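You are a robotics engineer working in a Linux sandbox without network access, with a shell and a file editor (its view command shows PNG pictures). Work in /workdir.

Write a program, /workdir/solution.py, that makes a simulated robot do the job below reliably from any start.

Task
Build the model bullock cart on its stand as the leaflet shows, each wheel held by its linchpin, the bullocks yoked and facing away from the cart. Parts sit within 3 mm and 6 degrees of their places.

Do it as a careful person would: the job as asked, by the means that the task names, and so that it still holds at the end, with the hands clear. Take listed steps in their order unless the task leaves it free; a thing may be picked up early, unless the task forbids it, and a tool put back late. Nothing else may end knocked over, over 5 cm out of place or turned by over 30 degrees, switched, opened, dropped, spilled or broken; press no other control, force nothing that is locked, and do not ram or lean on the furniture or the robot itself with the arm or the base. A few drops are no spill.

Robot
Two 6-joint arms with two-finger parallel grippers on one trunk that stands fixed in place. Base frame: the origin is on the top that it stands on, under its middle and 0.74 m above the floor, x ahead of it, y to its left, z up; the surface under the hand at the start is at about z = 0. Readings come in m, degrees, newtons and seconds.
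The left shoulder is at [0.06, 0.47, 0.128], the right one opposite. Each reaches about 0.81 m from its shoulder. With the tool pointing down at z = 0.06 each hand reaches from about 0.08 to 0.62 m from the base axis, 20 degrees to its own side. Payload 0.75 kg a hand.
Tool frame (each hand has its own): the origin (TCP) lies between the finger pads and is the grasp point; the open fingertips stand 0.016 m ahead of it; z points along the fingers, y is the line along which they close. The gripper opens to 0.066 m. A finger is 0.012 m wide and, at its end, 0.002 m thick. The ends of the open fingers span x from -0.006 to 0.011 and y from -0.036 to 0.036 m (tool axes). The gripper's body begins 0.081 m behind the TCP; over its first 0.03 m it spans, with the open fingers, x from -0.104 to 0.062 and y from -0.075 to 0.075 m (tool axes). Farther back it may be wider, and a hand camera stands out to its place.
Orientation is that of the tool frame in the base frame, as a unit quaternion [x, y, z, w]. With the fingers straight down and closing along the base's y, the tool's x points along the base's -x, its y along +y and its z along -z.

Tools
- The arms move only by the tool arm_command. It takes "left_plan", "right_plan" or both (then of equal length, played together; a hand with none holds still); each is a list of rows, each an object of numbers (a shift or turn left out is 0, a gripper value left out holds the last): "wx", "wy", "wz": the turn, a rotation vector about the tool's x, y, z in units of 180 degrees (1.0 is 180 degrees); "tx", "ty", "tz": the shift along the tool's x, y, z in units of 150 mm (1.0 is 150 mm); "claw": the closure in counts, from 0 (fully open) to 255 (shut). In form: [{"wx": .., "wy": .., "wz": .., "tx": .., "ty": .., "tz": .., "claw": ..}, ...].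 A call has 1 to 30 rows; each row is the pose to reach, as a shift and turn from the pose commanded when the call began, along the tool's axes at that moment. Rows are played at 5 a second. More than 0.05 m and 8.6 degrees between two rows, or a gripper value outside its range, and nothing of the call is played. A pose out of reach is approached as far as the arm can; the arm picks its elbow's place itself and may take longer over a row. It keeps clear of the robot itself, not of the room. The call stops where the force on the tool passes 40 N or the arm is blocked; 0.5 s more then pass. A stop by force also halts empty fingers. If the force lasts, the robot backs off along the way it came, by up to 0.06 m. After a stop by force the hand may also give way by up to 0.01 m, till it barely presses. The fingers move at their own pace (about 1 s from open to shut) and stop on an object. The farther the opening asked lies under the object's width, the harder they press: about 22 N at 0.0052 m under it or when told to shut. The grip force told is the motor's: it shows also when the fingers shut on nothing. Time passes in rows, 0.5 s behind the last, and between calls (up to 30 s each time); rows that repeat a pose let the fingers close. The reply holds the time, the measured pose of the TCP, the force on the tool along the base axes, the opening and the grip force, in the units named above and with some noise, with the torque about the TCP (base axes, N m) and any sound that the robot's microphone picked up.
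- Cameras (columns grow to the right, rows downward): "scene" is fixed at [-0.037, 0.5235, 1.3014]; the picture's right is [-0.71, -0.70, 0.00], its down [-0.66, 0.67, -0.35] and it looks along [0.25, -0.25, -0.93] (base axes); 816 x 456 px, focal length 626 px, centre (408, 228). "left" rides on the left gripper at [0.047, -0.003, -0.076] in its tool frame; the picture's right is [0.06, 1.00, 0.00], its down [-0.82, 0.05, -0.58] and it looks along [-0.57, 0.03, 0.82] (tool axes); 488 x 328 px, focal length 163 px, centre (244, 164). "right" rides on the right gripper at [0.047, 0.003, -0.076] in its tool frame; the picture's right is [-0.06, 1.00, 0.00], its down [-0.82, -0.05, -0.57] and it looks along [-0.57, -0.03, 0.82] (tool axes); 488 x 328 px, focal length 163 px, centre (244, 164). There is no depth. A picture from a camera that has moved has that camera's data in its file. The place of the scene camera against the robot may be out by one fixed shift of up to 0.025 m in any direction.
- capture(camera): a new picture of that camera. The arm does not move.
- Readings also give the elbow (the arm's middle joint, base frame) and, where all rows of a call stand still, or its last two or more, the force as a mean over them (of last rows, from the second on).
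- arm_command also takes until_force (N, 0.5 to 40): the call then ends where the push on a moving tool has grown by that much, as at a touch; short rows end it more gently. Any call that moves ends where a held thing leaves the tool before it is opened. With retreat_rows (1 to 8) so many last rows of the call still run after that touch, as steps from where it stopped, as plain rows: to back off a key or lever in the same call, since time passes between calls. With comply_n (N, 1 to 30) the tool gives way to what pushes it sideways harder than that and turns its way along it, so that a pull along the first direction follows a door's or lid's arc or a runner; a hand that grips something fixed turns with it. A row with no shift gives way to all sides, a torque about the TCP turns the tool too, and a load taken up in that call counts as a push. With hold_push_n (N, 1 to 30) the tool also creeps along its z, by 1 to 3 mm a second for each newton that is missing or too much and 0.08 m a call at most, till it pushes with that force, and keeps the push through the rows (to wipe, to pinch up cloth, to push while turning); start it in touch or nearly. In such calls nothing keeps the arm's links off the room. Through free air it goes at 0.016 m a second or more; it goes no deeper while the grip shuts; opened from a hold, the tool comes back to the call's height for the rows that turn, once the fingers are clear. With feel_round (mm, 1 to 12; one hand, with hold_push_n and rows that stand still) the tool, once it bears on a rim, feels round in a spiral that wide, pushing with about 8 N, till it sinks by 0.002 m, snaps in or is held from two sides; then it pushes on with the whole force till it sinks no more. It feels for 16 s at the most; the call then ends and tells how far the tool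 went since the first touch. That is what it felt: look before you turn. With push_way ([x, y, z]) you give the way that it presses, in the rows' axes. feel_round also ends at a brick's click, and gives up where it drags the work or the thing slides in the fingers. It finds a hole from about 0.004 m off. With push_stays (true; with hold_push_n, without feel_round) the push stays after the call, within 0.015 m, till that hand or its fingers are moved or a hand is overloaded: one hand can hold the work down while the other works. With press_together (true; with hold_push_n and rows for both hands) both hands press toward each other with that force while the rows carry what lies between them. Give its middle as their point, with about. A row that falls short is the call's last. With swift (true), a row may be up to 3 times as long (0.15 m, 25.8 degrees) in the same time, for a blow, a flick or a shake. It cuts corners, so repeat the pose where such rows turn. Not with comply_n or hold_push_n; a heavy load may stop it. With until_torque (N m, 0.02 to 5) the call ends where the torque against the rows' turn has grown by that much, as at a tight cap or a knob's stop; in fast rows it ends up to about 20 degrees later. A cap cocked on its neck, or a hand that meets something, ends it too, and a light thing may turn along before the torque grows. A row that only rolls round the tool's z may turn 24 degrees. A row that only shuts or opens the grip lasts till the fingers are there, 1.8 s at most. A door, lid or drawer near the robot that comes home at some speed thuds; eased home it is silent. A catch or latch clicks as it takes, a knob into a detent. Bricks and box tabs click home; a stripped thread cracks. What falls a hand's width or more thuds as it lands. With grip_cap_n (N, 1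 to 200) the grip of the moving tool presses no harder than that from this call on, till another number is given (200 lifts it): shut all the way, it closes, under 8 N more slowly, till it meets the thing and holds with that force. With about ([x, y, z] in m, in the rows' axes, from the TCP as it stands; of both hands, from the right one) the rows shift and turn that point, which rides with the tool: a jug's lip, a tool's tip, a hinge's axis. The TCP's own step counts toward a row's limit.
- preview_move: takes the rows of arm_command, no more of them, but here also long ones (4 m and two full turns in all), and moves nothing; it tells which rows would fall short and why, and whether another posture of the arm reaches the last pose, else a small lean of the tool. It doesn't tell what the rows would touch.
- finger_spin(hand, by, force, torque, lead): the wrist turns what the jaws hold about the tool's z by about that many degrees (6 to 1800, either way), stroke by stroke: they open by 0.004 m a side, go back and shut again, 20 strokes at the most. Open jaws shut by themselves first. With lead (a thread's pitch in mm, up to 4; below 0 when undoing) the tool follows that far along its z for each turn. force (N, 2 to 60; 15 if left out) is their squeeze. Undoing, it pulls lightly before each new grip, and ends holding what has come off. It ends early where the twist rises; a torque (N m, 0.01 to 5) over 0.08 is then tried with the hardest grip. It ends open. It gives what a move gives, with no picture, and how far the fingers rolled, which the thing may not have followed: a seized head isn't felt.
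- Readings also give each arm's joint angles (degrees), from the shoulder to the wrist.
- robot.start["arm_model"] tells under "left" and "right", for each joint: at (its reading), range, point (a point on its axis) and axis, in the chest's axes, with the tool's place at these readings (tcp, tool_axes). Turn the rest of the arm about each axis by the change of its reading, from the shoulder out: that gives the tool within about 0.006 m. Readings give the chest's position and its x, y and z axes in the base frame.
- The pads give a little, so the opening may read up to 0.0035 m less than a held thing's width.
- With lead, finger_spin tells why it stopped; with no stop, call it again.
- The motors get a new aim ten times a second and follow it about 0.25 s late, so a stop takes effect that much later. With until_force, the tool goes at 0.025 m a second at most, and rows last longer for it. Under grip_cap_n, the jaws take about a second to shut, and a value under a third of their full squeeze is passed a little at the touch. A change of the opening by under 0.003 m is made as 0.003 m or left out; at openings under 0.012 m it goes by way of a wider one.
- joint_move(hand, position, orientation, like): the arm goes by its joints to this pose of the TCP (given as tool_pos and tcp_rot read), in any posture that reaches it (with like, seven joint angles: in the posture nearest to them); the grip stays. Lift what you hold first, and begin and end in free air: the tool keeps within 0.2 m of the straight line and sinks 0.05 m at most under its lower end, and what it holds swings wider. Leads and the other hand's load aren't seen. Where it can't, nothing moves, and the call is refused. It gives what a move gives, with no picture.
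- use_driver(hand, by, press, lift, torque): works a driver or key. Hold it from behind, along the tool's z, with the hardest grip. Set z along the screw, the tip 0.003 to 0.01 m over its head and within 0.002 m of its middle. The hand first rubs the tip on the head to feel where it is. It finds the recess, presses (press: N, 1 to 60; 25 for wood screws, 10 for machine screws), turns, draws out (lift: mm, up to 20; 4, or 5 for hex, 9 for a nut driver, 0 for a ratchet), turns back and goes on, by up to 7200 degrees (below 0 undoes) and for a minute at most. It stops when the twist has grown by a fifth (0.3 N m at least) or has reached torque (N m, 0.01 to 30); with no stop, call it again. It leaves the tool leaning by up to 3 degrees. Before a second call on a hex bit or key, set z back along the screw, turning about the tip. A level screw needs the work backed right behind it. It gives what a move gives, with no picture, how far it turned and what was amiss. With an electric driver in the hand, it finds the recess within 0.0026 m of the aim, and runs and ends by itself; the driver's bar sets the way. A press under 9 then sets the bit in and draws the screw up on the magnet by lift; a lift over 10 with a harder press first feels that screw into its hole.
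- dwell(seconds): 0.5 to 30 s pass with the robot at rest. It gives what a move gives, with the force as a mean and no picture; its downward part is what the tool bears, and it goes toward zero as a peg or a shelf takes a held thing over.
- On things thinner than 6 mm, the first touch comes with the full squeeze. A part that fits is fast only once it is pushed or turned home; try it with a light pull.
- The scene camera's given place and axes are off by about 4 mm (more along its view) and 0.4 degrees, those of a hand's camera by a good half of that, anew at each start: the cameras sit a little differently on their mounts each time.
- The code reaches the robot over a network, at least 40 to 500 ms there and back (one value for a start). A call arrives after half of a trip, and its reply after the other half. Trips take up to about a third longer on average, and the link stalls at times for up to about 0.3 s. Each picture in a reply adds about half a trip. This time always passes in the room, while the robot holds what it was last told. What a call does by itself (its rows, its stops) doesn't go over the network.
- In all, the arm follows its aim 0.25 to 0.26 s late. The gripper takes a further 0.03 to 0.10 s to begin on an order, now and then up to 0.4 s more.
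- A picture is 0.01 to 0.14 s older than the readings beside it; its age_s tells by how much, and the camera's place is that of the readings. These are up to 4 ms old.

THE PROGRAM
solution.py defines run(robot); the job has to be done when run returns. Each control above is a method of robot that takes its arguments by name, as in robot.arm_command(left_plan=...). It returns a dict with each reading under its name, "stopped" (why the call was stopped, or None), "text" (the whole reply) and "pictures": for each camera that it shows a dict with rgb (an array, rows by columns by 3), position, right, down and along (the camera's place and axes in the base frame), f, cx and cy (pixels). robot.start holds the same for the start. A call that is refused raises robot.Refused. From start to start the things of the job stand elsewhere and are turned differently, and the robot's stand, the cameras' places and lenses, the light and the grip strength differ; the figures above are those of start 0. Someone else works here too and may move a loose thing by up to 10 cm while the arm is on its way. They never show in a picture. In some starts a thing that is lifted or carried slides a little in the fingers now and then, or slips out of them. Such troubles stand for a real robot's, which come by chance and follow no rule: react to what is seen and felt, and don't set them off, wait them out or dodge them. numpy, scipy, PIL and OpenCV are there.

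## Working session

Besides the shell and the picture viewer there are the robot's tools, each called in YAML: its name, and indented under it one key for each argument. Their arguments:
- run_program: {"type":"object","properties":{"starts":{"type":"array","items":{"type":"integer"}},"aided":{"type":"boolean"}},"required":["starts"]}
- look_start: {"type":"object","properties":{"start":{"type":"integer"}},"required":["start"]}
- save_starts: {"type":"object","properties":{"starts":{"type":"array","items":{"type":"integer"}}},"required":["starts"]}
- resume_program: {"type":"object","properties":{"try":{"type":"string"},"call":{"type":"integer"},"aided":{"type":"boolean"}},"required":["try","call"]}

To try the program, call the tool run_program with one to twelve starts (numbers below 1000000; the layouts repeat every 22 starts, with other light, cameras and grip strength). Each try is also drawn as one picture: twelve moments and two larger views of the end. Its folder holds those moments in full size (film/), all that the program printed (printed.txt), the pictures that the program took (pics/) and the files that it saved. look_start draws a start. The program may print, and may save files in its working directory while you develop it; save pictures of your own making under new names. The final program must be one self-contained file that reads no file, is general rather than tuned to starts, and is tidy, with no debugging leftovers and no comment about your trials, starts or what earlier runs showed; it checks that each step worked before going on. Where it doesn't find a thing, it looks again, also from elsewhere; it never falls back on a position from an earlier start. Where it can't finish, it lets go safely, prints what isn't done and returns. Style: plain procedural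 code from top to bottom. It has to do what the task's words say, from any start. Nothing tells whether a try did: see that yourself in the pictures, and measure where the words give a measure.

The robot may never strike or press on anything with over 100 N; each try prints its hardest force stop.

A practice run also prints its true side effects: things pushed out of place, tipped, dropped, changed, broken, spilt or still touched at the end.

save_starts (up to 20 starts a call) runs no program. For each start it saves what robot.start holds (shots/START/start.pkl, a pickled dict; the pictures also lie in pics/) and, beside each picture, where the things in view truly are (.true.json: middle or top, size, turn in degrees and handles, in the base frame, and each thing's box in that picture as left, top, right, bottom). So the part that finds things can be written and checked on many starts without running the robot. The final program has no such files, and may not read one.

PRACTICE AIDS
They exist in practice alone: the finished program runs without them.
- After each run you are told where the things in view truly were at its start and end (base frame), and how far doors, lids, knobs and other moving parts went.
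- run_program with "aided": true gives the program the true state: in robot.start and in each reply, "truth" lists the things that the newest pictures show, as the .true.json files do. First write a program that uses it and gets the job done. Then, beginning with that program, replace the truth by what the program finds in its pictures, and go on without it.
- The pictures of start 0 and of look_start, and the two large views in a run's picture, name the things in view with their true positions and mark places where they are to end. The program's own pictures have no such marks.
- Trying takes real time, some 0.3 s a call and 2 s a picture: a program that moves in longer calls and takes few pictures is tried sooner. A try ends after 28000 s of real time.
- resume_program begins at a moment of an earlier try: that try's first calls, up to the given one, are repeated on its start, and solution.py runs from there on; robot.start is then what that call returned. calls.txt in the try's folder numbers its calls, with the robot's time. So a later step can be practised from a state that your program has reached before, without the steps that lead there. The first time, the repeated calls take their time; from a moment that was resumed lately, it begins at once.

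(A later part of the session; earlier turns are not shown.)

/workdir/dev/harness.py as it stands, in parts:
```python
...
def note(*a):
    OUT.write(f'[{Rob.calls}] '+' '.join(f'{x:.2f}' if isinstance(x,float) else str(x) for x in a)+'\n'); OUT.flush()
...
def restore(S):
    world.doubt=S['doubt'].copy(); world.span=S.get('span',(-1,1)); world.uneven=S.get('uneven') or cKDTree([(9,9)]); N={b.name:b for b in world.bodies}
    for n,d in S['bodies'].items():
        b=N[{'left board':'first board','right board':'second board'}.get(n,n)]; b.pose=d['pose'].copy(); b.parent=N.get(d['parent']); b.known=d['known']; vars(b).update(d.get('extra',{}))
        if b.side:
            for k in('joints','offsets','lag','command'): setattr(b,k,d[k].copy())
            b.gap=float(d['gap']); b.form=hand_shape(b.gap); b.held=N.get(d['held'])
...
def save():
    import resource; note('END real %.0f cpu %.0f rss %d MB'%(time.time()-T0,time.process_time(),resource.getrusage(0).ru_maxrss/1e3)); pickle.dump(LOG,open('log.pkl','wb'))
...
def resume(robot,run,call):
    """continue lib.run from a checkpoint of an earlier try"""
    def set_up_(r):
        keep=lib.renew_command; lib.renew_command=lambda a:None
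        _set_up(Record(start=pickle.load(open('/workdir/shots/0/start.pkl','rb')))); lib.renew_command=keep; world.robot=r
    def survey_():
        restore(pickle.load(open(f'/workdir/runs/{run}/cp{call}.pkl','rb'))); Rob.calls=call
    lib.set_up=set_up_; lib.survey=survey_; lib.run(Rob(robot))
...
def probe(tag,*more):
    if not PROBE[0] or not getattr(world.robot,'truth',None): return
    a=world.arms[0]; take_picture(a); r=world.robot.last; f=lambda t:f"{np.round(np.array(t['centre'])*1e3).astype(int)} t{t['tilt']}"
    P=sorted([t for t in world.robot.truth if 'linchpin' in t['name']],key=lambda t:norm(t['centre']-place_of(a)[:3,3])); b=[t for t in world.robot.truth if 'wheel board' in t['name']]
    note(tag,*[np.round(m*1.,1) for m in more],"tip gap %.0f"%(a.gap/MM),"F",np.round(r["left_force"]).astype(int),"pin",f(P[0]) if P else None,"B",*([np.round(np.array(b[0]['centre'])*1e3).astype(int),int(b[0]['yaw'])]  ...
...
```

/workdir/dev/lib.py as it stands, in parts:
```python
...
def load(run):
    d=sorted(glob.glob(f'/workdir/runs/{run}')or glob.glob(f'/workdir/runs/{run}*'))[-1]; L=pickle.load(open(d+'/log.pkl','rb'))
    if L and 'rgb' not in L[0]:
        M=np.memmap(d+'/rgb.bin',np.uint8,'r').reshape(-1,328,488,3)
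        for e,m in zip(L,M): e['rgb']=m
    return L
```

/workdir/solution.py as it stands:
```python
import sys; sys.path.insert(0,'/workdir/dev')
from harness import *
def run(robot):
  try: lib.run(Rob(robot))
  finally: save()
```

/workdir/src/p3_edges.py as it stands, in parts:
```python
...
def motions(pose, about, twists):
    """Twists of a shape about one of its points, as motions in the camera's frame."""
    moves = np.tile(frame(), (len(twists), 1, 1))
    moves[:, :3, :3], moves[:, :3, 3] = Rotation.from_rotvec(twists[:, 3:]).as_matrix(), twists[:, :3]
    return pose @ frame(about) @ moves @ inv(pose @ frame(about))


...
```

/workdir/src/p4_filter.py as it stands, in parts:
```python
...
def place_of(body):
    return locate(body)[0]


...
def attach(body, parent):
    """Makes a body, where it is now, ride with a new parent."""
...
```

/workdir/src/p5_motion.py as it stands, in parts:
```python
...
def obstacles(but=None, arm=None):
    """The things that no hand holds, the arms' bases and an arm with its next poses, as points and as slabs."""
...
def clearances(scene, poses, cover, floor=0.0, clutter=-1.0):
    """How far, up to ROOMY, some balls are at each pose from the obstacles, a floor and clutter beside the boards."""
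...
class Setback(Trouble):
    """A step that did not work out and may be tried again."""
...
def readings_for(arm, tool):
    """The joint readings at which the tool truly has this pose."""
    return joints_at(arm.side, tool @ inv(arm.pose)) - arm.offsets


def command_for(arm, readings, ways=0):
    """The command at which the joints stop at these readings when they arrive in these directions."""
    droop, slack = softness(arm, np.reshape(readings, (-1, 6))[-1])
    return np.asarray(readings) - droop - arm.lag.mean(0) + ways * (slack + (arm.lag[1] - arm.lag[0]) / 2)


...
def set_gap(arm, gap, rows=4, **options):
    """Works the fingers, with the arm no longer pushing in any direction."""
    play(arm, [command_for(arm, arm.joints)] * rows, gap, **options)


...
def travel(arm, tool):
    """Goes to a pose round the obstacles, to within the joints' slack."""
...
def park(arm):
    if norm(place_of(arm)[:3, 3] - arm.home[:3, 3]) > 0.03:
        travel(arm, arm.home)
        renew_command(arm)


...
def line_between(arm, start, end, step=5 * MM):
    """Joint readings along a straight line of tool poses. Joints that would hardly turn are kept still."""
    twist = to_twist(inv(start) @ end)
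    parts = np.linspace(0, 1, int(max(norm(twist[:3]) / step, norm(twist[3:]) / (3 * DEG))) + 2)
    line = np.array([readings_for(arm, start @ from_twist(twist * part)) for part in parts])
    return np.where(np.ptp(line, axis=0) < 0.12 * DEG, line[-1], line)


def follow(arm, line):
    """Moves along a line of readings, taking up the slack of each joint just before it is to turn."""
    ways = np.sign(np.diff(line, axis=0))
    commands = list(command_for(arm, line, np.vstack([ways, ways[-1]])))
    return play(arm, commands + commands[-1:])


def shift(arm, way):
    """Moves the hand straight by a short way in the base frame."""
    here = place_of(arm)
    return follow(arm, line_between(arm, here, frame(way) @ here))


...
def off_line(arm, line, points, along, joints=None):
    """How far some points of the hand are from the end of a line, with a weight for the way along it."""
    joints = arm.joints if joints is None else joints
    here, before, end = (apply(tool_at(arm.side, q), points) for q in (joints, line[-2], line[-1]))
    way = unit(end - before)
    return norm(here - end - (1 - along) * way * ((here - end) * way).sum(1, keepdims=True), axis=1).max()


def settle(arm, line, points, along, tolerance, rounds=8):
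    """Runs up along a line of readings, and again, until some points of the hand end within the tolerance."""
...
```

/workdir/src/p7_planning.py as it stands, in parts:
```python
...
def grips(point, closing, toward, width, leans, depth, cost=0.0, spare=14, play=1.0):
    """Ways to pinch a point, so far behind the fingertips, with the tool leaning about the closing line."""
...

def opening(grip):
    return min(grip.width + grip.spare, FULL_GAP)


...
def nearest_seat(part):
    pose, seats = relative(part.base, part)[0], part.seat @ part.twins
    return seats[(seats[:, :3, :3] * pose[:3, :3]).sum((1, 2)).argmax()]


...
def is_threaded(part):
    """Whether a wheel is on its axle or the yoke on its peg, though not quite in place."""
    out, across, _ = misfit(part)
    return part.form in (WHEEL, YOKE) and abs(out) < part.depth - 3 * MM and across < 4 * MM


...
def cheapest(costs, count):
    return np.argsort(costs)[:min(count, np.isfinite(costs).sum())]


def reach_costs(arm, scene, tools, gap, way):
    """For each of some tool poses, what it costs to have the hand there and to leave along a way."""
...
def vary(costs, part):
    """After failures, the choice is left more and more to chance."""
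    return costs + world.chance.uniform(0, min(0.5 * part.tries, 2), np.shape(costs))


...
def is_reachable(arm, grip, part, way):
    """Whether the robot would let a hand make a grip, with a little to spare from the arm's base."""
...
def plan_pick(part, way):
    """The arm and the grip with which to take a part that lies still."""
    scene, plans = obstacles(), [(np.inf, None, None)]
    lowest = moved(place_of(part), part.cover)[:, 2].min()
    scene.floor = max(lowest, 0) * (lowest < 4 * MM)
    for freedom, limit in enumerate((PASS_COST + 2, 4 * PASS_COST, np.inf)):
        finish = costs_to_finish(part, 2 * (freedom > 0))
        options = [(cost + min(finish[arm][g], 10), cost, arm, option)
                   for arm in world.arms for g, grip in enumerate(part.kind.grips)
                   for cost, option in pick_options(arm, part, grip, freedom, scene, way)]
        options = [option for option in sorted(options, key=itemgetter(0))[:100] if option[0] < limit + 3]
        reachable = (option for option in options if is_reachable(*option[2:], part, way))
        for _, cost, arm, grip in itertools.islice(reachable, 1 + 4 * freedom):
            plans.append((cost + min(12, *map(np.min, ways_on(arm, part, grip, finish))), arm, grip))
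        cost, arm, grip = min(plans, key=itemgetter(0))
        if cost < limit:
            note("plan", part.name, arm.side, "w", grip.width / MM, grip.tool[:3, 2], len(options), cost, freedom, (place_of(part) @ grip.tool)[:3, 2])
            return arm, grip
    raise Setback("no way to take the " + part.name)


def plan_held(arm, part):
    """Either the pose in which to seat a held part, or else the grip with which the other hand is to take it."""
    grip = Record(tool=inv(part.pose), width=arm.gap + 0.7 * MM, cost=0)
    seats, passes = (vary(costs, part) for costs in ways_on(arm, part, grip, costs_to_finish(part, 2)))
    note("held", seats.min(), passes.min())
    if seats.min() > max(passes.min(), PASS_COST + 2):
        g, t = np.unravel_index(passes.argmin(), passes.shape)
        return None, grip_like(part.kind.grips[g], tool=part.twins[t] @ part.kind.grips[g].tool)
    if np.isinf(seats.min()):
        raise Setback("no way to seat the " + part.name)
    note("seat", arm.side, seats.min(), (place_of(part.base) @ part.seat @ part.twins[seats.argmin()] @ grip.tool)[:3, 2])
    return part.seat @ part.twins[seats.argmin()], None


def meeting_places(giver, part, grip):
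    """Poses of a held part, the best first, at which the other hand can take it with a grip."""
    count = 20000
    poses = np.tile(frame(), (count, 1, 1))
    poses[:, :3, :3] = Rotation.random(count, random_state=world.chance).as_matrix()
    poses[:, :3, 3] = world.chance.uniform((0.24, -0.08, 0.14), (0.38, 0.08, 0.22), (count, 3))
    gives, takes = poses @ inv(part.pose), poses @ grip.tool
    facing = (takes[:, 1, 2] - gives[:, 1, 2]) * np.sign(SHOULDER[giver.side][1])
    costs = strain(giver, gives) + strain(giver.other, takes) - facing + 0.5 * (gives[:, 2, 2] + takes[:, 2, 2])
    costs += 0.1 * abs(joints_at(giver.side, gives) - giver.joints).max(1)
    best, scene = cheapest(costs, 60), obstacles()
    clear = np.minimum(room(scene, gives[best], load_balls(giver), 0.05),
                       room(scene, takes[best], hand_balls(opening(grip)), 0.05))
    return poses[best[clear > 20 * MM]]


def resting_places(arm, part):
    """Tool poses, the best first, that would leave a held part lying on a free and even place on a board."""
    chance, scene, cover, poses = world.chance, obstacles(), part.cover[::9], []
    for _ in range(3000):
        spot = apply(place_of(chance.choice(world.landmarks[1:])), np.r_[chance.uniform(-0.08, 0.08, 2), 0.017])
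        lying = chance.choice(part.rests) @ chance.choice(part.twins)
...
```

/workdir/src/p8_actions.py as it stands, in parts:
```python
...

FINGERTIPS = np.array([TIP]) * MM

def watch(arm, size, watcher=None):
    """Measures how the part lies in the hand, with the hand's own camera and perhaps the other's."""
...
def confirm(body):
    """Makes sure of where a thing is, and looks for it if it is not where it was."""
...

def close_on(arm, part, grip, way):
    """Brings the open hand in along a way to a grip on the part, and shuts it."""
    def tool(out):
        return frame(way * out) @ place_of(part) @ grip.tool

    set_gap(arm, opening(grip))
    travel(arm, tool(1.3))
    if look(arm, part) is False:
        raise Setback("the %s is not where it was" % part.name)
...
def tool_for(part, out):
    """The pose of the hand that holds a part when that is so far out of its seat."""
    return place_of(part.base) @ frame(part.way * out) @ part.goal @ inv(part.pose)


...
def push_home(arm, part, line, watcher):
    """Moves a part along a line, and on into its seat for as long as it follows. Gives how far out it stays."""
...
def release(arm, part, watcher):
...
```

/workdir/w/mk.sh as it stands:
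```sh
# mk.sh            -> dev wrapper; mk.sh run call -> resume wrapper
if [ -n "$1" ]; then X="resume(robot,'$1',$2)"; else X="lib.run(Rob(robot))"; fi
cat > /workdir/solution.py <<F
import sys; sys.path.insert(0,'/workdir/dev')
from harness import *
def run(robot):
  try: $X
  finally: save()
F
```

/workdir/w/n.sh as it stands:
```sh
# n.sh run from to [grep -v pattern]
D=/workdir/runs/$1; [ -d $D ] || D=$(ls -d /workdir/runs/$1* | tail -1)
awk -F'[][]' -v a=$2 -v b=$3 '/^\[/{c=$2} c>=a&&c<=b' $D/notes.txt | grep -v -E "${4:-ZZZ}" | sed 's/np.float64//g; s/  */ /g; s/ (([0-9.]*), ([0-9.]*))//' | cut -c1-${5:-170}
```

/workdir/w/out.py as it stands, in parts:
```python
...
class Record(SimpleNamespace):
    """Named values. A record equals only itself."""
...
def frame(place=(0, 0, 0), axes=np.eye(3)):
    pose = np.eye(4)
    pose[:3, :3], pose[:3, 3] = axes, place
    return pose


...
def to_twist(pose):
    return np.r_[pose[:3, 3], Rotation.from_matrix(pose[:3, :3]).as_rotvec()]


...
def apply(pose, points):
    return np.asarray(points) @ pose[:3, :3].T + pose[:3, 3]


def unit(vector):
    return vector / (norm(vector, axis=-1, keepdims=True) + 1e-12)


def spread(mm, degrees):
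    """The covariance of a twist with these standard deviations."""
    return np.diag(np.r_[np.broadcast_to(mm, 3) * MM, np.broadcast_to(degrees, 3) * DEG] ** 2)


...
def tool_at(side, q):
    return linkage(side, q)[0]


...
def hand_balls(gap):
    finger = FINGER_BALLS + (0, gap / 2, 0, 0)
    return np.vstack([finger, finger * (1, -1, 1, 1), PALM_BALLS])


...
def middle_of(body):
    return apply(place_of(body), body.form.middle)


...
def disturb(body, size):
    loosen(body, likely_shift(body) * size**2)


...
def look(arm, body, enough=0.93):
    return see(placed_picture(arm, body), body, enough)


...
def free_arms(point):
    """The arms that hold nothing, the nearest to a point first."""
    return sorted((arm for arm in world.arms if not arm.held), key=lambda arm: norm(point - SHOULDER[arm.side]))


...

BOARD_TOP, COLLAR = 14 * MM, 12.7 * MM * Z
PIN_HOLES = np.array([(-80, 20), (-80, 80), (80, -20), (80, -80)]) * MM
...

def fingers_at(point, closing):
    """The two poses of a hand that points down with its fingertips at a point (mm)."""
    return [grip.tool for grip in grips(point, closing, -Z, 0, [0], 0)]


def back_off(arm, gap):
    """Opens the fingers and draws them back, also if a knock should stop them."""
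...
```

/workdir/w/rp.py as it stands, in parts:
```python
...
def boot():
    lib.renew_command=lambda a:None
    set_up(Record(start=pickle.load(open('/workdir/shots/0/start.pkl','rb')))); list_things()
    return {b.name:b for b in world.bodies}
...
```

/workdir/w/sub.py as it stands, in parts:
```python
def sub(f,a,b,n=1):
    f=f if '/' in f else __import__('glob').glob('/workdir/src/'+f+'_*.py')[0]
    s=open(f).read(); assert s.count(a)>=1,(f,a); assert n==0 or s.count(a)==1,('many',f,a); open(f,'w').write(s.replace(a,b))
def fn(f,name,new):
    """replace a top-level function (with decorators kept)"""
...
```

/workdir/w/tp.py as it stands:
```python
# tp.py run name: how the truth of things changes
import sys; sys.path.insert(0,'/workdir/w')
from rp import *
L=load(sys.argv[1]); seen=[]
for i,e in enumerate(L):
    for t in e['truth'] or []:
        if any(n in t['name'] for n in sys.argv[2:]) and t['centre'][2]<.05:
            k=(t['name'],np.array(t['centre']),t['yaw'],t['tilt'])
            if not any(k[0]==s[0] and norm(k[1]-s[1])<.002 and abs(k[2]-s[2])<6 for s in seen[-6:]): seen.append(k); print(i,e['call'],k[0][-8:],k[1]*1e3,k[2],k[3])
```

```bash
cd /workdir; cp -r src w/src_c12; grep -n -A14 "^def motions" src/*.py | cut -d- -f3- | head -24; grep -n "U6" src/p1* src/p4* dev/lib.py | head -5; cat w/sub.py; cat w/rp.py | head -30; cat dev/lib.py
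```

```text
src/p3_edges.py:178:def motions(pose, about, twists):
    """Twists of a shape about one of its points, as motions in the camera's frame."""
    moves = np.tile(frame(), (len(twists), 1, 1))
    moves[:, :3, :3], moves[:, :3, 3] = Rotation.from_rotvec(twists[:, 3:]).as_matrix(), twists[:, :3]
    return pose @ frame(about) @ moves @ inv(pose @ frame(about))


def thinned(edges, count):
    step = len(edges.uv) // count + 1
    return Record(**{name: column[::step] for name, column in vars(edges).items()})


def rough_fits(picture, form, pose, doubt, blockers):
    """A few poses within the doubt that suit the picture, from a search that narrows step by step."""
    carry, chance = adjoint(frame(-form.middle)), np.random.default_rng(0)
dev/lib.py:4:U6=np.array([1e3,1e3,1e3,57.3,57.3,57.3])
def sub(f,a,b,n=1):
    f=f if '/' in f else __import__('glob').glob('/workdir/src/'+f+'_*.py')[0]
    s=open(f).read(); assert s.count(a)>=1,(f,a); assert n==0 or s.count(a)==1,('many',f,a); open(f,'w').write(s.replace(a,b))
def fn(f,name,new):
    """replace a top-level function (with decorators kept)"""
    import re
    f=__import__('glob').glob('/workdir/src/'+f+'_*.py')[0]; s=open(f).read()
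    m=re.search(r'^def '+name+r'\(.*?(?=\n\n\n|\n\Z|\Z)',s,re.S|re.M); assert m,name
    if new.strip(): s=s[:m.start()]+new.strip('\n')+s[m.end():]
    else: s=s[:m.start()].rstrip('\n')+s[m.end():]
    open(f,'w').write(s)
import sys; sys.path.insert(0,'/workdir/dev')
from harness import *
import harness
def boot():
    lib.renew_command=lambda a:None
    set_up(Record(start=pickle.load(open('/workdir/shots/0/start.pkl','rb')))); list_things()
    return {b.name:b for b in world.bodies}
def pic_at(L,i,B,state=True):
    e=L[i]
    if state: restore(e['state'])
    p=as_picture(B[e['side']],dict(rgb=e['rgb'],f=e['f'],cx=e['centre'][0]+.5,cy=e['centre'][1]+.5)); p.n=len(LOG); LOG.append(dict(fits=[])); return p
if __name__=='__main__':
    B=boot(); L=load(sys.argv[1]); b=B[sys.argv[3]]; ims=[]
    for i in map(int,sys.argv[2].split(',')):
        p=pic_at(L,i,B); p0=b.pose.copy(); t=time.time(); ok=see(p,b); C=frame((TIP-5*Z)*MM)
        print(i,ok,to_twist(inv(C)@b.pose@inv(p0)@C)*U6,'%.1fs'%(time.time()-t)); ims.append(zoom(p,LOG[-1]['fits'][-1:],330,pad=22))
    tile(ims,5)
import glob,pickle,sys,time
for _f in sorted(glob.glob('/workdir/src/p*.py')): exec(compile(open(_f).read(),_f,'exec'))
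np.set_printoptions(precision=2,suppress=True,linewidth=200)
U6=np.array([1e3,1e3,1e3,57.3,57.3,57.3])
def mkpic(p):
    R=Rotation.from_matrix(np.array([p['right'],p['down'],p['along']],float).T).as_matrix()
    return Record(rgb=np.ascontiguousarray(p['rgb']),f=p['f'],centre=np.array([p['cx']-.5,p['cy']-.5]),paints={},given=frame(p['position'],R))
def draw(pic,EE,s=2,crop=None,text='',r=None):
    im=cv2.resize(pic.rgb[...,::-1].astype(np.uint8),None,fx=s,fy=s,interpolation=cv2.INTER_CUBIC)
    for E in EE:
        for i,p in enumerate(E.uv):
            ok=E.good[i] if hasattr(E,'good') else None
            cv2.circle(im,tuple(int(round(x)) for x in((p+.5)*s-.5)*16),int(16*(r or 0.5+s/8)),(255,255,0) if ok is None else (0,255,0) if ok else (255,0,255),-1,cv2.LINE_AA,4)
    if crop is not None:
        c=[int(max(0,v)*s) for v in crop]; im=im[c[1]:c[3],c[0]:c[2]].copy()
    if im.size==0: im=np.zeros((20,20,3),np.uint8)
    cv2.putText(im,text,(3,14),0,.5,(0,0,0),3); cv2.putText(im,text,(3,14),0,.5,(255,255,255),1)
    return im
def tile(ims,cols,out='/workdir/w/a.png'):
    ims=list(ims); H=max(i.shape[0] for i in ims); W=max(i.shape[1] for i in ims)
    ims=[cv2.copyMakeBorder(i,0,H-i.shape[0],0,W-i.shape[1],0) for i in ims]
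    while len(ims)%cols: ims.append(ims[0]*0)
    cv2.imwrite(out,np.vstack([np.hstack(ims[i:i+cols]) for i in range(0,len(ims),cols)]))
def zoom(pic,EE,size=380,text='',pad=8,centre=None):
    uv=np.vstack([E.uv for E in (centre or EE)]); c=(uv.min(0)+uv.max(0))/2; h=np.ptp(uv,axis=0).max()/2+pad; s=size/2/h
    M=np.array([[s,0,size/2-s*c[0]],[0,s,size/2-s*c[1]]]); im=cv2.warpAffine(pic.rgb[...,::-1].astype(np.uint8),M,(size,size),flags=cv2.INTER_CUBIC)
    for E in EE:
        for i,p in enumerate(E.uv):
            ok=E.good[i] if hasattr(E,'good') else None
            cv2.circle(im,tuple(int(round(x)) for x in(M@[*p,1])*16),16,(255,255,0) if ok is None else (0,255,0) if ok else (255,0,255),-1,cv2.LINE_AA,4)
    cv2.putText(im,text,(3,14),0,.5,(0,0,0),3); cv2.putText(im,text,(3,14),0,.5,(255,255,255),1)
    return im

def load(run):
    d=sorted(glob.glob(f'/workdir/runs/{run}')or glob.glob(f'/workdir/runs/{run}*'))[-1]; L=pickle.load(open(d+'/log.pkl','rb'))
    if L and 'rgb' not in L[0]:
        M=np.memmap(d+'/rgb.bin',np.uint8,'r').reshape(-1,328,488,3)
        for e,m in zip(L,M): e['rgb']=m
    return L
```

```bash
cd /workdir; export OMP_NUM_THREADS=1; cat > w/e1.py <<'E'
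import sys; sys.path.insert(0,'/workdir/w')
from sub import *
fn('p8','close_on','''
def reach_for(arm, part, grip, way):
    """Brings the hand, as wide open as a grip needs, in along a way to a part."""
    def tool(out):
        return frame(way * out) @ place_of(part) @ grip.tool

    set_gap(arm, opening(grip))
    travel(arm, tool(1.3))
    if look(arm, part) is False:
        raise Setback("the %s is not where it was" % part.name)
    try:
        settle(arm, line_between(arm, tool(1.3), tool(0.8)), FINGERTIPS, 0.6, 1.5 * MM, 3)
        if look(arm, part) is False:
            raise Setback("the %s is not where it was" % part.name)
        for _ in range(3):
            line = line_between(arm, tool(0.9), tool(0))
            if off_line(arm, line, FINGERTIPS, 0.8) < 1.1 * MM:
                break
            settle(arm, line, FINGERTIPS, 0.8, 0.7 * MM, 5)
            look(arm, part)
        note("at grip", to_twist(inv(tool(0)) @ place_of(arm)) * U6)
    except Setback:
        shift(arm, way)
        disturb(part, 1)
        raise


def close_on(arm, part, grip, way):
    """Takes hold of a part. The gap between the fingers tells whether they have it."""
    reach_for(arm, part, grip, way)
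    set_gap(arm, 0)
    note("gap", arm.gap / MM, grip.width / MM)
    spare = 0.3 * MM if part.parent in world.arms else 3 * MM
    if part.form is PIN and abs(grip.width - arm.gap - norm(COLLAR) - 1 * MM) < 2 * MM:
        # Taken by its ends, the pin has slid in up to its collar.
        part.pose = part.pose @ frame(-COLLAR / 2)
    elif not -min(5 * MM, 1.2 * MM + 0.14 * grip.width) < arm.gap - grip.width < spare:
        set_gap(arm, opening(grip))
        shift(arm, way)
        disturb(part, 1)
        raise Setback("the fingers missed the " + part.name)
    attach(part, arm)
    arm.held = part
''')
fn('p8','pick','''
def shove(part, way):
    """Pushes a part with shut fingers to where there is more room, unless the board beside it turns out to be gone."""
    board = min(world.landmarks[1:], key=lambda board: norm(middle_of(board) - middle_of(part)))
    before = middle_of(board)
    confirm(board)
    if norm(middle_of(board) - before) < 5 * MM:
        arm, grip, stroke = plan_shove(part, way)
        park(arm.other)
        reach_for(arm, part, grip, way)
        here = place_of(arm)
        follow(arm, line_between(arm, here, frame(stroke) @ here, 2 * MM))
        shift(arm, way - 3 * MM * unit(stroke))
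        put(part, frame(0.8 * stroke) @ place_of(part), spread((3, 3, 0.5), (1, 1, 6)))
        disturb(board, 0.5)
        probe("shoved", middle_of(part) / MM)  # dev


def pick(part):
    way = Z * 28 * MM
    arm, grip = plan_pick(part, way)
    if not arm:
        shove(part, way)
        raise Setback("there was no room to take the " + part.name)
    park(arm.other)
    close_on(arm, part, grip, way)
    if is_threaded(part):
        part.goal = nearest_seat(part)
        push_home(arm, part, line_between(arm, place_of(arm), tool_for(part, -1 * MM), 2.5 * MM), None)
        release(arm, part, None)
    else:
        shift(arm, way)
        watch(arm, 1.2)
        note("lifted", to_twist(inv(grip.tool) @ inv(part.pose)) * U6, arm.gap / MM)
''')
sub('p7','''            return arm, grip
    raise Setback("no way to take the " + part.name)
''','''            break
    return arm, grip


def strokes_for(part, heart, shoulder):
    """Short level ways along which a part is free to slide, each with a cost for how cramped it would end."""
    scene, pose, found = obstacles(part), place_of(part), []
    for heading, length in itertools.product(ROUND, (16 * MM, 30 * MM, 50 * MM)):
        stroke = heading[:3, 0] * length
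        poses = np.array([frame(stroke * share) @ pose for share in np.linspace(0, 0.85, 6)])
        clear = clearances(scene, poses, part.cover, -1).min(-1)
        if clear.min() > min(clear[0], 2 * MM) - 0.8 * MM:
            out = min(norm((heart + stroke - shoulder)[:2]), 0.165)
            found.append((stroke, length / (30 * MM) - min(clear[-1], 12 * MM) / (3 * MM) - out / (6 * MM)))
    return sorted(found, key=itemgetter(1))[:20]


def plan_shove(part, way):
    """An arm, a place for its shut fingers behind a part, and the stroke with which they are to push it."""
    pose, scene, others, plans = place_of(part), obstacles(), obstacles(part), []
    heart = apply(pose, part.cover[:, :3].mean(0))
    arm = free_arms(heart)[0]
    for (stroke, cramped), height in itertools.product(strokes_for(part, heart, SHOULDER[arm.side]), (-1, 1.5, 4)):
        low, high = (-13, -2, height - 1, -45, -45, -25), (-3, 2, height + 1, 45, 45, 25)
        twists = world.chance.uniform(low, high, (300, 6)) * np.repeat([MM, DEG], 3)
        behind = frame(heart, np.c_[unit(stroke), np.cross(Z, unit(stroke)), Z]) @ motions(frame(), 0 * Z, twists)
        tools = behind @ world.chance.choice(fingers_at((0, 0, 0), X), len(behind))
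        costs = reach_costs(arm, scene, tools, 0, way)
        tools, costs = tools[np.isfinite(costs)], costs[np.isfinite(costs)] + cramped + 0.7 * height
        for share in (0.5, 1)[:2 * (len(tools) > 0)]:
            costs += 0.5 * reach_costs(arm, others, frame(stroke * share) @ tools, 0, way)
        plans += [(costs[k], tools[k], stroke) for k in cheapest(vary(costs, part), 2)]
    for cost, tool, stroke in sorted(plans, key=itemgetter(0))[:40]:
        ends = [Record(tool=inv(pose) @ frame(stroke * share) @ tool, width=0, spare=0) for share in (0, 1)]
        if all(is_reachable(arm, grip, part, way) for grip in ends):
            note("shove", cost, stroke / MM, (apply(tool, FINGERTIPS)[0] - heart) / MM, tool[:3, 2], len(plans))
            return arm, ends[0], stroke
    raise Setback("no way to get at the " + part.name)
''')
sub('p7','"""The arm and the grip with which to take a part that lies still."""','"""The arm and the grip, if there are any, with which to take a part that lies still."""')
sub('p7','''def opening(grip):''','''def fingers_at(point, closing):
    """The two poses of a hand that points down with its fingertips at a point (mm)."""
    return [grip.tool for grip in grips(point, closing, -Z, 0, [0], 0)]


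def opening(grip):''')
fn('p8y','fingers_at','')
sub('p8y','BOARD_TOP, COLLAR = 14 * MM, 12.7 * MM * Z','BOARD_TOP = 14 * MM')
sub('p8','FINGERTIPS = np.array([TIP]) * MM','FINGERTIPS, COLLAR = np.array([TIP]) * MM, 12.7 * MM * Z')
E
python3 w/e1.py; cat > w/g3.py <<'E'
import sys; sys.path.insert(0,'/workdir/w')
from rp import *
B=boot()
def spare(arm,T,gap):
    k=apply(T,np.outer(SIDES, Y * (gap / 2 + 3 * MM)) - 36 * MM * Z); return ((norm(k[:,:2]-SHOULDER[arm.side][:2],axis=1)+.18*k[:,2]).min()-.151)/MM
def reach(arm,grip,part,way):
    T=tool_at(arm.side,command_for(arm,readings_for(arm,place_of(part)@grip.tool))); s=spare(arm,T,opening(grip)); LOGS.append(round(s)); return s>4
lib.is_reachable=reach
for run,cp in (('097_start49',393),('097_start49',339),('097_start87',680)):
  restore(pickle.load(open(f'runs/{run}/cp{cp}.pkl','rb')))
  for n in ('left linchpin','right linchpin'):
    b=B[n]
    if b.done: continue
    print(n,middle_of(b)/MM,place_of(b)[:3,2])
    for k in range(2):
        LOGS=[]; t=time.time()
        try: plan_shove(b,Z*.028)
        except Setback as e: print(e)
        print('%.0fs'%(time.time()-t),LOGS[:30])
E
python3 w/g3.py
```

```text
right linchpin [272.04 531.48   4.88] [-0.97  0.25 -0.01]
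[0] shove -25.35 [-25.98  15.     0.  ] [ 5.18 -0.93  4.34] [-0.02 -0.17 -0.99] 45
3s [81, 62]
[0] shove -26.20 [-8.   13.86  0.  ] [ 3.58 -3.72 -0.14] [-0.27 -0.37 -0.89] 47
3s [91, 89]
right linchpin [259.67 534.22   4.59] [-0.99  0.17  0.01]
[0] shove -27.02 [-28.98   7.76   0.  ] [10.49 -0.77 -0.44] [-0.37 -0.22 -0.9 ] 81
3s [89, 65]
[0] shove -27.05 [-28.98   7.76   0.  ] [ 8.91 -0.34 -0.31] [-0.43 -0.26 -0.87] 79
3s [92, 68]
left linchpin [168.66 527.62   6.34] [-0.21  0.98 -0.02]
[0] shove -22.55 [-12.94  48.3    0.  ] [  4.49 -11.45   4.61] [-0.48 -0.32 -0.82] 31
4s [8, 26]
[0] shove -23.08 [ 0. 50.  0.] [ 0.8  -6.07  1.85] [-0.55 -0.22 -0.8 ] 33
4s [2, 9, 38]
right linchpin [202.11 473.93   7.21] [-0.24 -0.97  0.  ]
[0] shove -22.16 [ -4.14 -15.45   0.  ] [2.26 8.75 4.82] [-0.18 -0.01 -0.98] 90
4s [11, 7]
[0] shove -22.32 [ -4.14 -15.45   0.  ] [ 3.87 10.4   4.78] [-0.19 -0.04 -0.98] 89
4s [13, 9]
```

```bash
cd /workdir; export OMP_NUM_THREADS=1; cat > w/e1.py <<'E'
import sys; sys.path.insert(0,'/workdir/w')
from sub import *
sub('p7','''    pose, scene, others, plans = place_of(part), obstacles(), obstacles(part), []
''','''    pose, scene, others, plans = place_of(part), obstacles(part), obstacles(part), []
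    scene.slabs += [(inv(pose), solid) for solid in part.form.solids]
''')
E
python3 w/e1.py; python3 w/g3.py; sh w/mk.sh 097_start49 393
```

```text
right linchpin [272.04 531.48   4.88] [-0.97  0.25 -0.01]
[0] shove -25.37 [-25.98  15.     0.  ] [ 6.29 -1.37  4.9 ] [ 0.06 -0.52 -0.85] 6
3s [86, 70]
[0] shove -25.22 [-25.98  15.     0.  ] [ 5.7  -1.17  3.82] [-0.03 -0.28 -0.96] 7
3s [86, 68]
right linchpin [259.67 534.22   4.59] [-0.99  0.17  0.01]
[0] shove -26.65 [-13.86   8.     0.  ] [ 6.63 -1.85  4.62] [-0.09 -0.09 -0.99] 30
4s [69, 58]
[0] shove -26.40 [-28.98   7.76   0.  ] [6.52 0.22 4.97] [ 0.05  0.01 -1.  ] 38
4s [61, 36]
left linchpin [168.66 527.62   6.34] [-0.21  0.98 -0.02]
[0] shove -22.60 [ 0. 50.  0.] [  1.92 -12.21   4.44] [-0.64 -0.32 -0.7 ] 61
5s [3, 9, 38]
[0] shove -22.34 [ 0. 50.  0.] [ 1.92 -4.03  4.25] [-0.62 -0.23 -0.75] 55
5s [10, 40]
right linchpin [202.11 473.93   7.21] [-0.24 -0.97  0.  ]
[0] shove -22.05 [ -4.14 -15.45   0.  ] [2.71 6.65 4.77] [-0.44 -0.23 -0.87] 41
5s [17, 11]
[0] shove -22.05 [ -0. -16.   0.] [ 1.99 12.88  4.95] [-0.21 -0.06 -0.98] 46
4s [12, 11]
```

```bash
cd /workdir; export OMP_NUM_THREADS=1; cat > w/e1.py <<'E'
import sys; sys.path.insert(0,'/workdir/w')
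from sub import *
sub('p7','''(-1, 1.5, 4)):
        low, high = (-13, -2, height - 1, -45, -45, -25), (-3, 2, height + 1, 45, 45, 25)
        twists = world.chance.uniform(low, high, (300, 6)) * np.repeat([MM, DEG], 3)
''','''(-1, 1.5, 3.7)):
        low, high = (-13, -2, height - 0.5, -45, -45, -25), (-3, 2, height + 0.5, 45, 45, 25)
        twists = world.chance.uniform(low, high, (300, 6)) * np.repeat([MM, DEG], 3)
''')
sub('p7','+ cramped + 0.7 * height','+ cramped + height')
sub('p8','frame(stroke) @ here, 2 * MM','frame(stroke - 0.7 * MM * Z) @ here, 2 * MM')
E
python3 w/e1.py; cat > solution.py <<'E'
import sys; sys.path.insert(0,'/workdir/dev')
from harness import *
def run(robot):
  _ck=lib.checkpoint
  def ck(tag=''):
      _ck(tag)
      if 'right linchpin done' in tag: raise SystemExit
  lib.checkpoint=ck
  try: resume(robot,'097_start49',393)
  except SystemExit: pass
  finally: save()
E
```

```text
(no output)
```

resume_program:
  try: "097_start49"
  call: 393
  aided: true

```text
start 49: the program ran to its end; ended at 1297 s after 245 calls; force stops 0; side effects: none; picture: runs/098_start49/film.png
truly, at the start (base frame, m): cart stand middle [0.335, 0.168, 0.04], turned -88.0 degrees; cart wheel middle [0.405, 0.475, 0.044], turned 0.0 degrees; brass linchpin middle [0.247, 0.537, 0.006], turned -101.0 degrees; cart side rail middle [0.365, -0.139, 0.026], turned -79.0 degrees; cart wheel middle [0.405, 0.4, 0.044], turned 0.0 degrees; brass linchpin middle [0.174, 0.415, 0.006], turned 142.0 degrees; cart side rail middle [0.375, -0.193, 0.026], turned -79.0 degrees; white toy bullock middle [0.394, 0.32, 0.047], turned -90.0 degrees; black toy bullock middle [0.353, -0.08, 0.047], turned -79.0 degrees; cart bed middle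 [0.277, -0.029, 0.035], turned -79.0 degrees; cart yoke middle [0.218, -0.172, 0.027], turned -79.0 degrees; green peg doll middle [0.39, 0.543, 0.021], turned 131.0 degrees; cart body board middle [0.287, -0.108, 0.011], turned -79.0 degrees; green cloth middle [0.388, -0.328, 0.024], its own corners [[0.388, -0.317, 0.001], [0.304, -0.376, 0.002], [0.439, -0.296, 0.033], [0.515, -0.345, 0.001]], 17% lying open; cart leaflet middle [0.601, 0.113, 0.133], turned -90.0 degrees; cart wheel board middle [0.345, 0.4, 0.007], turned -90.0 degrees
truly, at the end (base frame, m): cart stand middle [0.335, 0.168, 0.04], turned -88.0 degrees; cart wheel middle [0.398, 0.214, 0.057], turned -178.0 degrees; brass linchpin middle [0.398, 0.229, 0.068], turned -179.0 degrees; cart side rail middle [0.365, -0.139, 0.026], turned -79.0 degrees; cart wheel middle [0.401, 0.124, 0.057], turned 3.0 degrees; brass linchpin middle [0.402, 0.11, 0.068], turned -77.0 degrees; cart side rail middle [0.375, -0.193, 0.026], turned -79.0 degrees; white toy bullock middle [0.396, 0.32, 0.047], turned -89.0 degrees; black toy bullock middle [0.353, -0.08, 0.047], turned -79.0 degrees; cart bed middle [0.277, -0.029, 0.035], turned -79.0 degrees; cart yoke middle [0.218, -0.172, 0.027], turned -79.0 degrees; green peg doll middle [0.39, 0.543, 0.021], turned 131.0 degrees; yellow plug middle [0.259, -0.442, 0.02], turned -90.0 degrees; yellow plug middle [0.259, -0.484, 0.02], turned -90.0 degrees; cart wheel board middle [0.345, 0.399, 0.007], turned -89.0 degrees; green plug middle [0.259, -0.526, 0.02], turned -90.0 degrees
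[397] no way to get at the right linchpin
[417] there was no room to take the right linchpin
[444] the left arm was stopped near its goal
```

```bash
cd /workdir; sh w/n.sh 098_start49 393 470 "settle|views| pic" 190 | head -40
```

```text
[393] CHECKPOINT 393 survey real 313
[397] no way to get at the right linchpin
[397] CHECKPOINT 397 right linchpin real 339
[403] shove -23.68 [-25.98 15. 0. ] [ 5.39 -0.94 3.58] [-0.27 -0.18 -0.95] 2
[414] at grip [-0.34 -0.25 0.14 0.15 0.24 -0.05]
[417] shoved [251.5 543.3 4.7] tip gap 0 F [ 0 0 -7] pin [235 547 6] t90 B [345 399 7] -89
[417] there was no room to take the right linchpin
[417] CHECKPOINT 417 right linchpin real 363
[435] plan right linchpin left w 11.50 [ 0.05 -0.93 -0.36] 100 7.71 2 [ 0.37 -0.09 -0.93]
[443] !! arm_command None t: 909.6 left hand out of reach, approached as far as the arm can: row 7 (row 7: the arm would meet the robot's body; short by 0.007 m and 0.0 degrees) left joints 
[444] the left arm was stopped near its goal
[395] inspected None [1.09 0.72 0.35] 0.88
[396] !! arm_command None t: 916.9 left hand out of reach, approached as far as the arm can: row 2 (row 2: the arm would meet the robot's body; short by 0.015 m and 2.0 degrees) left joints 
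[399] inspected True [1.03 0.63 0.21] 0.73
[401] inspected True [1.04 0.67 0.28] 0.54
[403] inspected True [-0.01 0.95 0.17] 0.56
[405] inspected True [-0.85 0.39 2.12] 0.60
[407] inspected True [-1.02 0.85 4.51] 0.99
[409] inspected True [-1.75 0.44 2.52] 0.73
[409] nudge 0 1.08 [ 0. -0.34 -0.94] False
[412] lean [ 0.38 0.08 -0.33] 0.60 TRUE 3 [0.402, 0.11, 0.068]
[413] review ['right linchpin', 'white bullock', 'black bullock', 'bed', 'left rail', 'right rail', 'doll', 'yoke']
[413] CHECKPOINT 413 right linchpin real 407
[445] plan right linchpin left w 37.00 [ 0.25 -0.97 0.02] 100 9.53 1 [ 0.14 -0.22 -0.97]
[456] at grip [ 0.62 0.06 -0.76 0.84 -0.14 -0.42]
[457] gap 35.90 37.00
[459] SLID right linchpin [-0.08 5.54 -1.3 -2.56 3.53 0.63] [-0.24 0.03 0.97]
[459] lifted [ 0.72 0.73 0.57 2.62 -3.39 -2.12] 35.90
[459] CHECKPOINT 459 right linchpin real 433
[459] held inf 7.98
```

```bash
cd /workdir; export OMP_NUM_THREADS=1; cat > w/e1.py <<'E'
import sys; sys.path.insert(0,'/workdir/w')
from sub import *
sub('p7','''        twists = world.chance.uniform(low, high, (300, 6)) * np.repeat([MM, DEG], 3)
''','''        twists = world.chance.uniform(low, high, (400, 6)) * np.repeat([MM, DEG], 3)
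''')
sub('p7','''        costs = reach_costs(arm, scene, tools, 0, way)
        tools, costs = tools[np.isfinite(costs)], costs[np.isfinite(costs)] + cramped + height
        for share in (0.5, 1)[:2 * (len(tools) > 0)]:
            costs += 0.5 * reach_costs(arm, others, frame(stroke * share) @ tools, 0, way)
''','''        tools = tools[clearances(scene, tools, tips).min(-1) > 0.7 * MM]
        costs = reach_costs(arm, scene, tools, 0, way) + cramped + height
        tools, costs = tools[np.isfinite(costs)], costs[np.isfinite(costs)]
        costs += sum(0.5 * reach_costs(arm, others, frame(stroke * share) @ tools, 0, way) for share in (0.5, 1))
''')
sub('p7','''    arm = free_arms(heart)[0]
''','''    arm, tips = free_arms(heart)[0], hand_balls(0)[hand_balls(0)[:, 2] > 8 * MM]
''')
E
python3 w/e1.py; python3 w/g3.py; cat > w/until.sh <<'E'
# until.sh run call tag : resume wrapper that stops at a checkpoint tag; a later survey is a real one
cat > /workdir/solution.py <<F
import sys; sys.path.insert(0,'/workdir/dev')
from harness import *
def run(robot):
  _ck=lib.checkpoint; _sv=lib.survey
  def ck(tag=''):
      _ck(tag); lib.survey=_sv
      if '$3' and '$3' in tag: raise SystemExit
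  lib.checkpoint=ck
  try: resume(robot,'$1',$2)
  except SystemExit: pass
  finally: save()
F
E
sh w/until.sh 097_start87 680 "right linchpin done"; grep CHECKPOINT runs/097_start87/notes.txt | tail -22 | cut -c1-60 | tr '\n' ';'
```

```text
right linchpin [272.04 531.48   4.88] [-0.97  0.25 -0.01]
[0] shove -24.20 [-25.98  15.     0.  ] [ 4.16 -0.24  4.11] [-0.16 -0.07 -0.98] 3
3s [84, 65]
[0] shove -23.81 [-25.98  15.     0.  ] [ 5.2  -1.08  3.74] [-0.36 -0.18 -0.92] 2
3s [96, 77]
right linchpin [259.67 534.22   4.59] [-0.99  0.17  0.01]
[0] shove -25.67 [-28.98   7.76   0.  ] [12.25 -2.41  1.97] [-0.35 -0.25 -0.9 ] 31
3s [91, 67]
[0] shove -25.22 [-28.98   7.76   0.  ] [12.63 -2.01  1.89] [ 0.15 -0.26 -0.95] 28
3s [65, 41]
left linchpin [168.66 527.62   6.34] [-0.21  0.98 -0.02]
[0] shove -20.87 [-12.94  48.3    0.  ] [ 3.59 -7.58  4.18] [-0.4  -0.31 -0.86] 91
7s [6, 25]
[0] shove -20.85 [-12.94  48.3    0.  ] [ 3.54 -8.78  4.1 ] [-0.55 -0.26 -0.79] 90
7s [11, 28]
right linchpin [202.11 473.93   7.21] [-0.24 -0.97  0.  ]
[0] shove -21.15 [  8.   -13.86   0.  ] [-8.03 10.21  1.66] [-0.31 -0.08 -0.95] 51
4s [6, 13]
[0] shove -20.84 [ -4.14 -15.45   0.  ] [3.75 8.26 4.18] [-0.2   0.04 -0.98] 50
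5s [12, 8]
[1899] CHECKPOINT 1899 left linchpin real 3097;[2051] CHECKPOINT 2051 left linchpin real 3328;[2094] CHECKPOINT 2094 left linchpin real 3349;[2113] CHECKPOINT 2113 left linchpin real 3372;[2131] CHECKPOINT 2131 left linchpin real 3394;[2151] CHECKPOINT 2151 standoff real 3432;[2187] CHECKPOINT 2187 left linchpin done real 3472;[2279] CHECKPOINT 2279 right linchpin real 3498;[2369] CHECKPOINT 2369 right linchpin real 3530;[2494] CHECKPOINT 2494 right linchpin real 3582;[2589] CHECKPOINT 2589 right linchpin real 3611;[2681] CHECKPOINT 2681 right linchpin real 3637;[2844] CHECKPOINT 2844 right linchpin real 3837;[2926] CHECKPOINT 2926 right linchpin real 3870;[3028] CHECKPOINT 3028 right linchpin real 3897;[3148] CHECKPOINT 3148 right linchpin real 3939;[3250] CHECKPOINT 3250 right linchpin real 3977;[3353] CHECKPOINT 3353 right linchpin real 4004;[3515] CHECKPOINT 3515 right linchpin real 4200;[3601] CHECKPOINT 3601 right linchpin real 4232;[3726] CHECKPOINT 3726 right linchpin real 4268;[3834] CHECKPOINT 3834 right linchpin real 4310;
```

resume_program:
  try: "097_start87"
  call: 680
  aided: true

```text
start 87: the program ran to its end; ended at 3195 s after 2430 calls; force stops 0; side effects: none; picture: runs/099_start87/film.png
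truly, at the start (base frame, m): cart stand middle [0.306, 0.183, 0.04], turned -90.0 degrees; cart wheel middle [0.405, 0.525, 0.044], turned 0.0 degrees; cart side rail middle [0.377, -0.121, 0.026], turned -92.0 degrees; cart wheel middle [0.405, 0.45, 0.044], turned 0.0 degrees; brass linchpin middle [0.193, 0.476, 0.006], turned -12.0 degrees; cart side rail middle [0.374, -0.176, 0.026], turned -92.0 degrees; white toy bullock middle [0.394, 0.37, 0.047], turned -90.0 degrees; black toy bullock middle [0.378, -0.062, 0.047], turned -92.0 degrees; cart bed middle [0.316, 0.006, 0.035], turned -92.0 degrees; cart yoke middle [0.227, -0.12, 0.027], turned -92.0 degrees; green peg doll middle [0.251, 0.627, 0.021], turned -111.0 degrees; cart body board middle [0.309, -0.074, 0.011], turned -92.0 degrees; green cloth middle [0.388, -0.278, 0.024], its own corners [[0.388, -0.267, 0.001], [0.304, -0.326, 0.002], [0.439, -0.246, 0.033], [0.515, -0.295, 0.001]], 17% lying open; cart leaflet middle [0.605, 0.209, 0.133], turned -90.0 degrees; yellow plug middle [0.259, -0.392, 0.02], turned -90.0 degrees; yellow lead middle [0.381, -0.413, 0.016]
truly, at the end (base frame, m): cart stand middle [0.306, 0.183, 0.04], turned -90.0 degrees; cart wheel middle [0.371, 0.227, 0.057], turned -180.0 degrees; brass linchpin middle [0.159, 0.53, 0.006], turned 13.0 degrees; cart side rail middle [0.377, -0.121, 0.026], turned -92.0 degrees; cart wheel middle [0.371, 0.139, 0.057], turned 0.0 degrees; cart side rail middle [0.374, -0.176, 0.026], turned -92.0 degrees; white toy bullock middle [0.397, 0.368, 0.047], turned -90.0 degrees; black toy bullock middle [0.378, -0.062, 0.047], turned -92.0 degrees; cart bed middle [0.316, 0.006, 0.035], turned -92.0 degrees; cart yoke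 middle [0.227, -0.12, 0.027], turned -92.0 degrees; green peg doll middle [0.251, 0.627, 0.021], turned -111.0 degrees; yellow plug middle [0.259, -0.434, 0.02], turned -90.0 degrees; yellow plug middle [0.259, -0.392, 0.02], turned -90.0 degrees; green plug middle [0.259, -0.476, 0.02], turned -90.0 degrees; green plug middle [0.259, -0.518, 0.02], turned -90.0 degrees; cart wheel board middle [0.347, 0.448, 0.007], turned -90.0 degrees
[766] no way to get at the left linchpin
[886] no way to get at the left linchpin
[985] no way to get at the left linchpin
[1052] the left arm was stopped on its way
[1148] no way to get at the left linchpin
[1211] the left arm was stopped on its way
[1369] miss left linchpin 14.37
[1382] miss left linchpin 13.52
[1390] miss left linchpin 12.87
[1391] the left linchpin does not go in
[1419] miss left linchpin 11.91
[1562] no way to get at the right linchpin
[1625] the left arm was stopped on its way
[1713] the left arm was stopped on its way
[1838] no way to get at the right linchpin
[1937] no way to get at the right linchpin
[2033] no way to get at the right linchpin
[2187] no way to get at the right linchpin
[2273] no way to get at the right linchpin
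[2368] no way to get at the right linchpin
[2478] no way to get at the right linchpin
[2575] no way to get at the right linchpin
[2662] no way to get at the right linchpin
[2818] no way to get at the right linchpin
[2902] no way to get at the right linchpin
[3004] no way to get at the right linchpin
[3108] no way to get at the right linchpin
Stopped: no way to get at the right linchpin
Not in place: right linchpin, white bullock, black bullock, bed, left rail, right rail, doll, yoke
```

```bash
cd /workdir; sh w/n.sh 099_start87 680 1850 "settle|views| pic|inspected|lean|nudge|aim |entered|shown|identify|CHECKP" 230 | head -50; python3 w/tp.py 099_start87 linchpin | tail -14
```

```text
[766] no way to get at the left linchpin
[886] no way to get at the left linchpin
[985] no way to get at the left linchpin
[989] review ['left linchpin', 'right linchpin', 'white bullock', 'black bullock', 'bed', 'left rail', 'right rail', 'doll', 'yoke']
[1048] shove -19.15 [-12.94 48.3 0. ] [ 3.43 -6.93 3.45] [-0.4 -0.55 -0.74] 92
[1051] !! arm_command None t: 1488.4 left hand out of reach, approached as far as the arm can: row 3 (row 3: the arm would meet the robot's body; short by 0.003 m and 4.0 degrees) left joints allow a turn about the tool's z of: [7
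[1052] the left arm was stopped on its way
[1148] no way to get at the left linchpin
[1207] shove -17.52 [ 0. 30. 0.] [ 1.47 -12.65 4.06] [-0.6 -0.17 -0.79] 95
[1210] !! arm_command None t: 1590.2 left hand out of reach, approached as far as the arm can: row 1 (row 1: the arm would meet the robot's body; short by 0.007 m and 7.0 degrees) left joints allow a turn about the tool's z of: [6
[1211] the left arm was stopped on its way
[1267] review ['left linchpin', 'right linchpin', 'white bullock', 'black bullock', 'bed', 'left rail', 'right rail', 'doll', 'yoke']
[1293] plan left linchpin left w 37.00 [-0.28 -0.96 -0.01] 20 13.46 2 [-0.26 0.1 -0.96]
[1300] at grip [ 0.38 -0.47 -0.54 -0.27 -0.06 -0.16]
[1301] gap 36.00 37.00
[1303] lifted [ 0.2 -0.25 0.06 -1.01 -0.23 0.37] 36.00
[1303] held inf 8.31
[1315] at grip [ 0.7 -0.37 0.13 -0.07 -0.16 0.01]
[1316] gap 4.90 5.50
[1320] passed [ 0.54 0.07 -0.24 0.27 0.88 0.05] 4.90
[1320] held inf 4.90
[1334] at grip [-0.22 -0.2 0.33 -0.43 -0.19 0.24]
[1335] gap 10.80 11.50
[1339] passed [ 0.35 0.11 0.36 -0.39 -0.3 0.36] 10.80
[1339] held 3.96 8.31
[1339] seat left 3.96 [ 0.01 0.25 -0.97]
[1369] miss left linchpin 14.37
[1382] miss left linchpin 13.52
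[1390] miss left linchpin 12.87
[1391] the left linchpin does not go in
[1391] held 3.14 7.99
[1391] seat left 3.14 [-0. 0.25 -0.97]
[1419] miss left linchpin 11.91
[1431] off centre 0.00
[1435] released True [-0.1 1.34 6.86] 1.14
[1445] caged [ 1.52 1.04 -0.76] 12.80
[1450] caged [-0.75 -0.75 0.28] 12.80
[1562] no way to get at the right linchpin
[1621] shove -19.90 [-12.94 48.3 0. ] [ 2.68 -12.42 3.98] [-0.66 -0.3 -0.69] 92
[1624] !! arm_command None t: 2166.0 left hand out of reach, approached as far as the arm can: row 10 (row 10: the arm would meet the robot's body; short by 0.035 m and 0.0 degrees) left joints allow a turn about the tool's z of: 
[1625] the left arm was stopped on its way
[1709] shove -14.14 [ 25.98 -15. 0. ] [-10.12 7.79 3.53] [-0.46 -0.22 -0.86] 87
[1712] !! arm_command None t: 2219.6 left hand out of reach, approached as far as the arm can: row 1 (row 1: the arm would meet the robot's body; short by 0.004 m and 4.0 degrees) left joints allow a turn about the tool's z of: [5
[1713] the left arm was stopped on its way
[1726] review ['right linchpin', 'white bullock', 'black bullock', 'bed', 'left rail', 'right rail', 'doll', 'yoke']
[1838] no way to get at the right linchpin
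0 682 linchpin [159. 530.   6.] 13.0 90
0 682 linchpin [193. 476.   6.] -12.0 90
44 1303 linchpin [193. 475.  33.] -12.0 89
```

```bash
cd /workdir; ls runs/099_start87 | head -30 | tr '\n' ' '; sed -n '700,703p;1050,1053p' runs/099_start87/calls.txt | cut -c1-300; ls w | grep -i -E "keep|ko|oracle" ; grep -l -i "keep\|oracle" w/*.py dev/*.py; grep "!!" runs/099_start87/notes.txt | cut -c1-420 | head -3
```

```text
calls.txt cp1052.pkl cp1148.pkl cp1267.pkl cp1303.pkl cp1320.pkl cp1339.pkl cp1357.pkl cp1391.pkl cp1407.pkl cp1453.pkl cp1562.pkl cp1625.pkl cp1726.pkl cp1838.pkl cp1937.pkl cp2095.pkl cp2187.pkl cp2273.pkl cp2380.pkl cp2478.pkl cp2575.pkl cp2722.pkl cp2818.pkl cp2902.pkl cp3016.pkl cp680.pkl cp766.pkl cp886.pkl cp989.pkl 700 1275.6 s preview_move
701 1277.0 s arm_command
702 1277.2 s preview_move
703 1279.0 s arm_command
1050 1487.1 s arm_command
1051 1488.4 s arm_command
1052 1489.2 s joint_move
1053 1493.5 s arm_command
ko.pkl
ko.py
ko2.py
ko3.pkl
ko3.py
ko4.py
ko5.py
w/e3.py
w/e6.py
w/out.py
dev/ba.py
dev/harness.py
[1051] !! arm_command None t: 1488.4 left hand out of reach, approached as far as the arm can: row 3 (row 3: the arm would meet the robot's body; short by 0.003 m and 4.0 degrees) left joints allow a turn about the tool's z of: [70.0, -40.0]
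[1210] !! arm_command None t: 1590.2 left hand out of reach, approached as far as the arm can: row 1 (row 1: the arm would meet the robot's body; short by 0.007 m and 7.0 degrees) left joints allow a turn about the tool's z of: [60.0, -20.0]
[1624] !! arm_command None t: 2166.0 left hand out of reach, approached as far as the arm can: row 10 (row 10: the arm would meet the robot's body; short by 0.035 m and 0.0 degrees) left joints allow a turn about the tool's z of: [0.0, -20.0]
```

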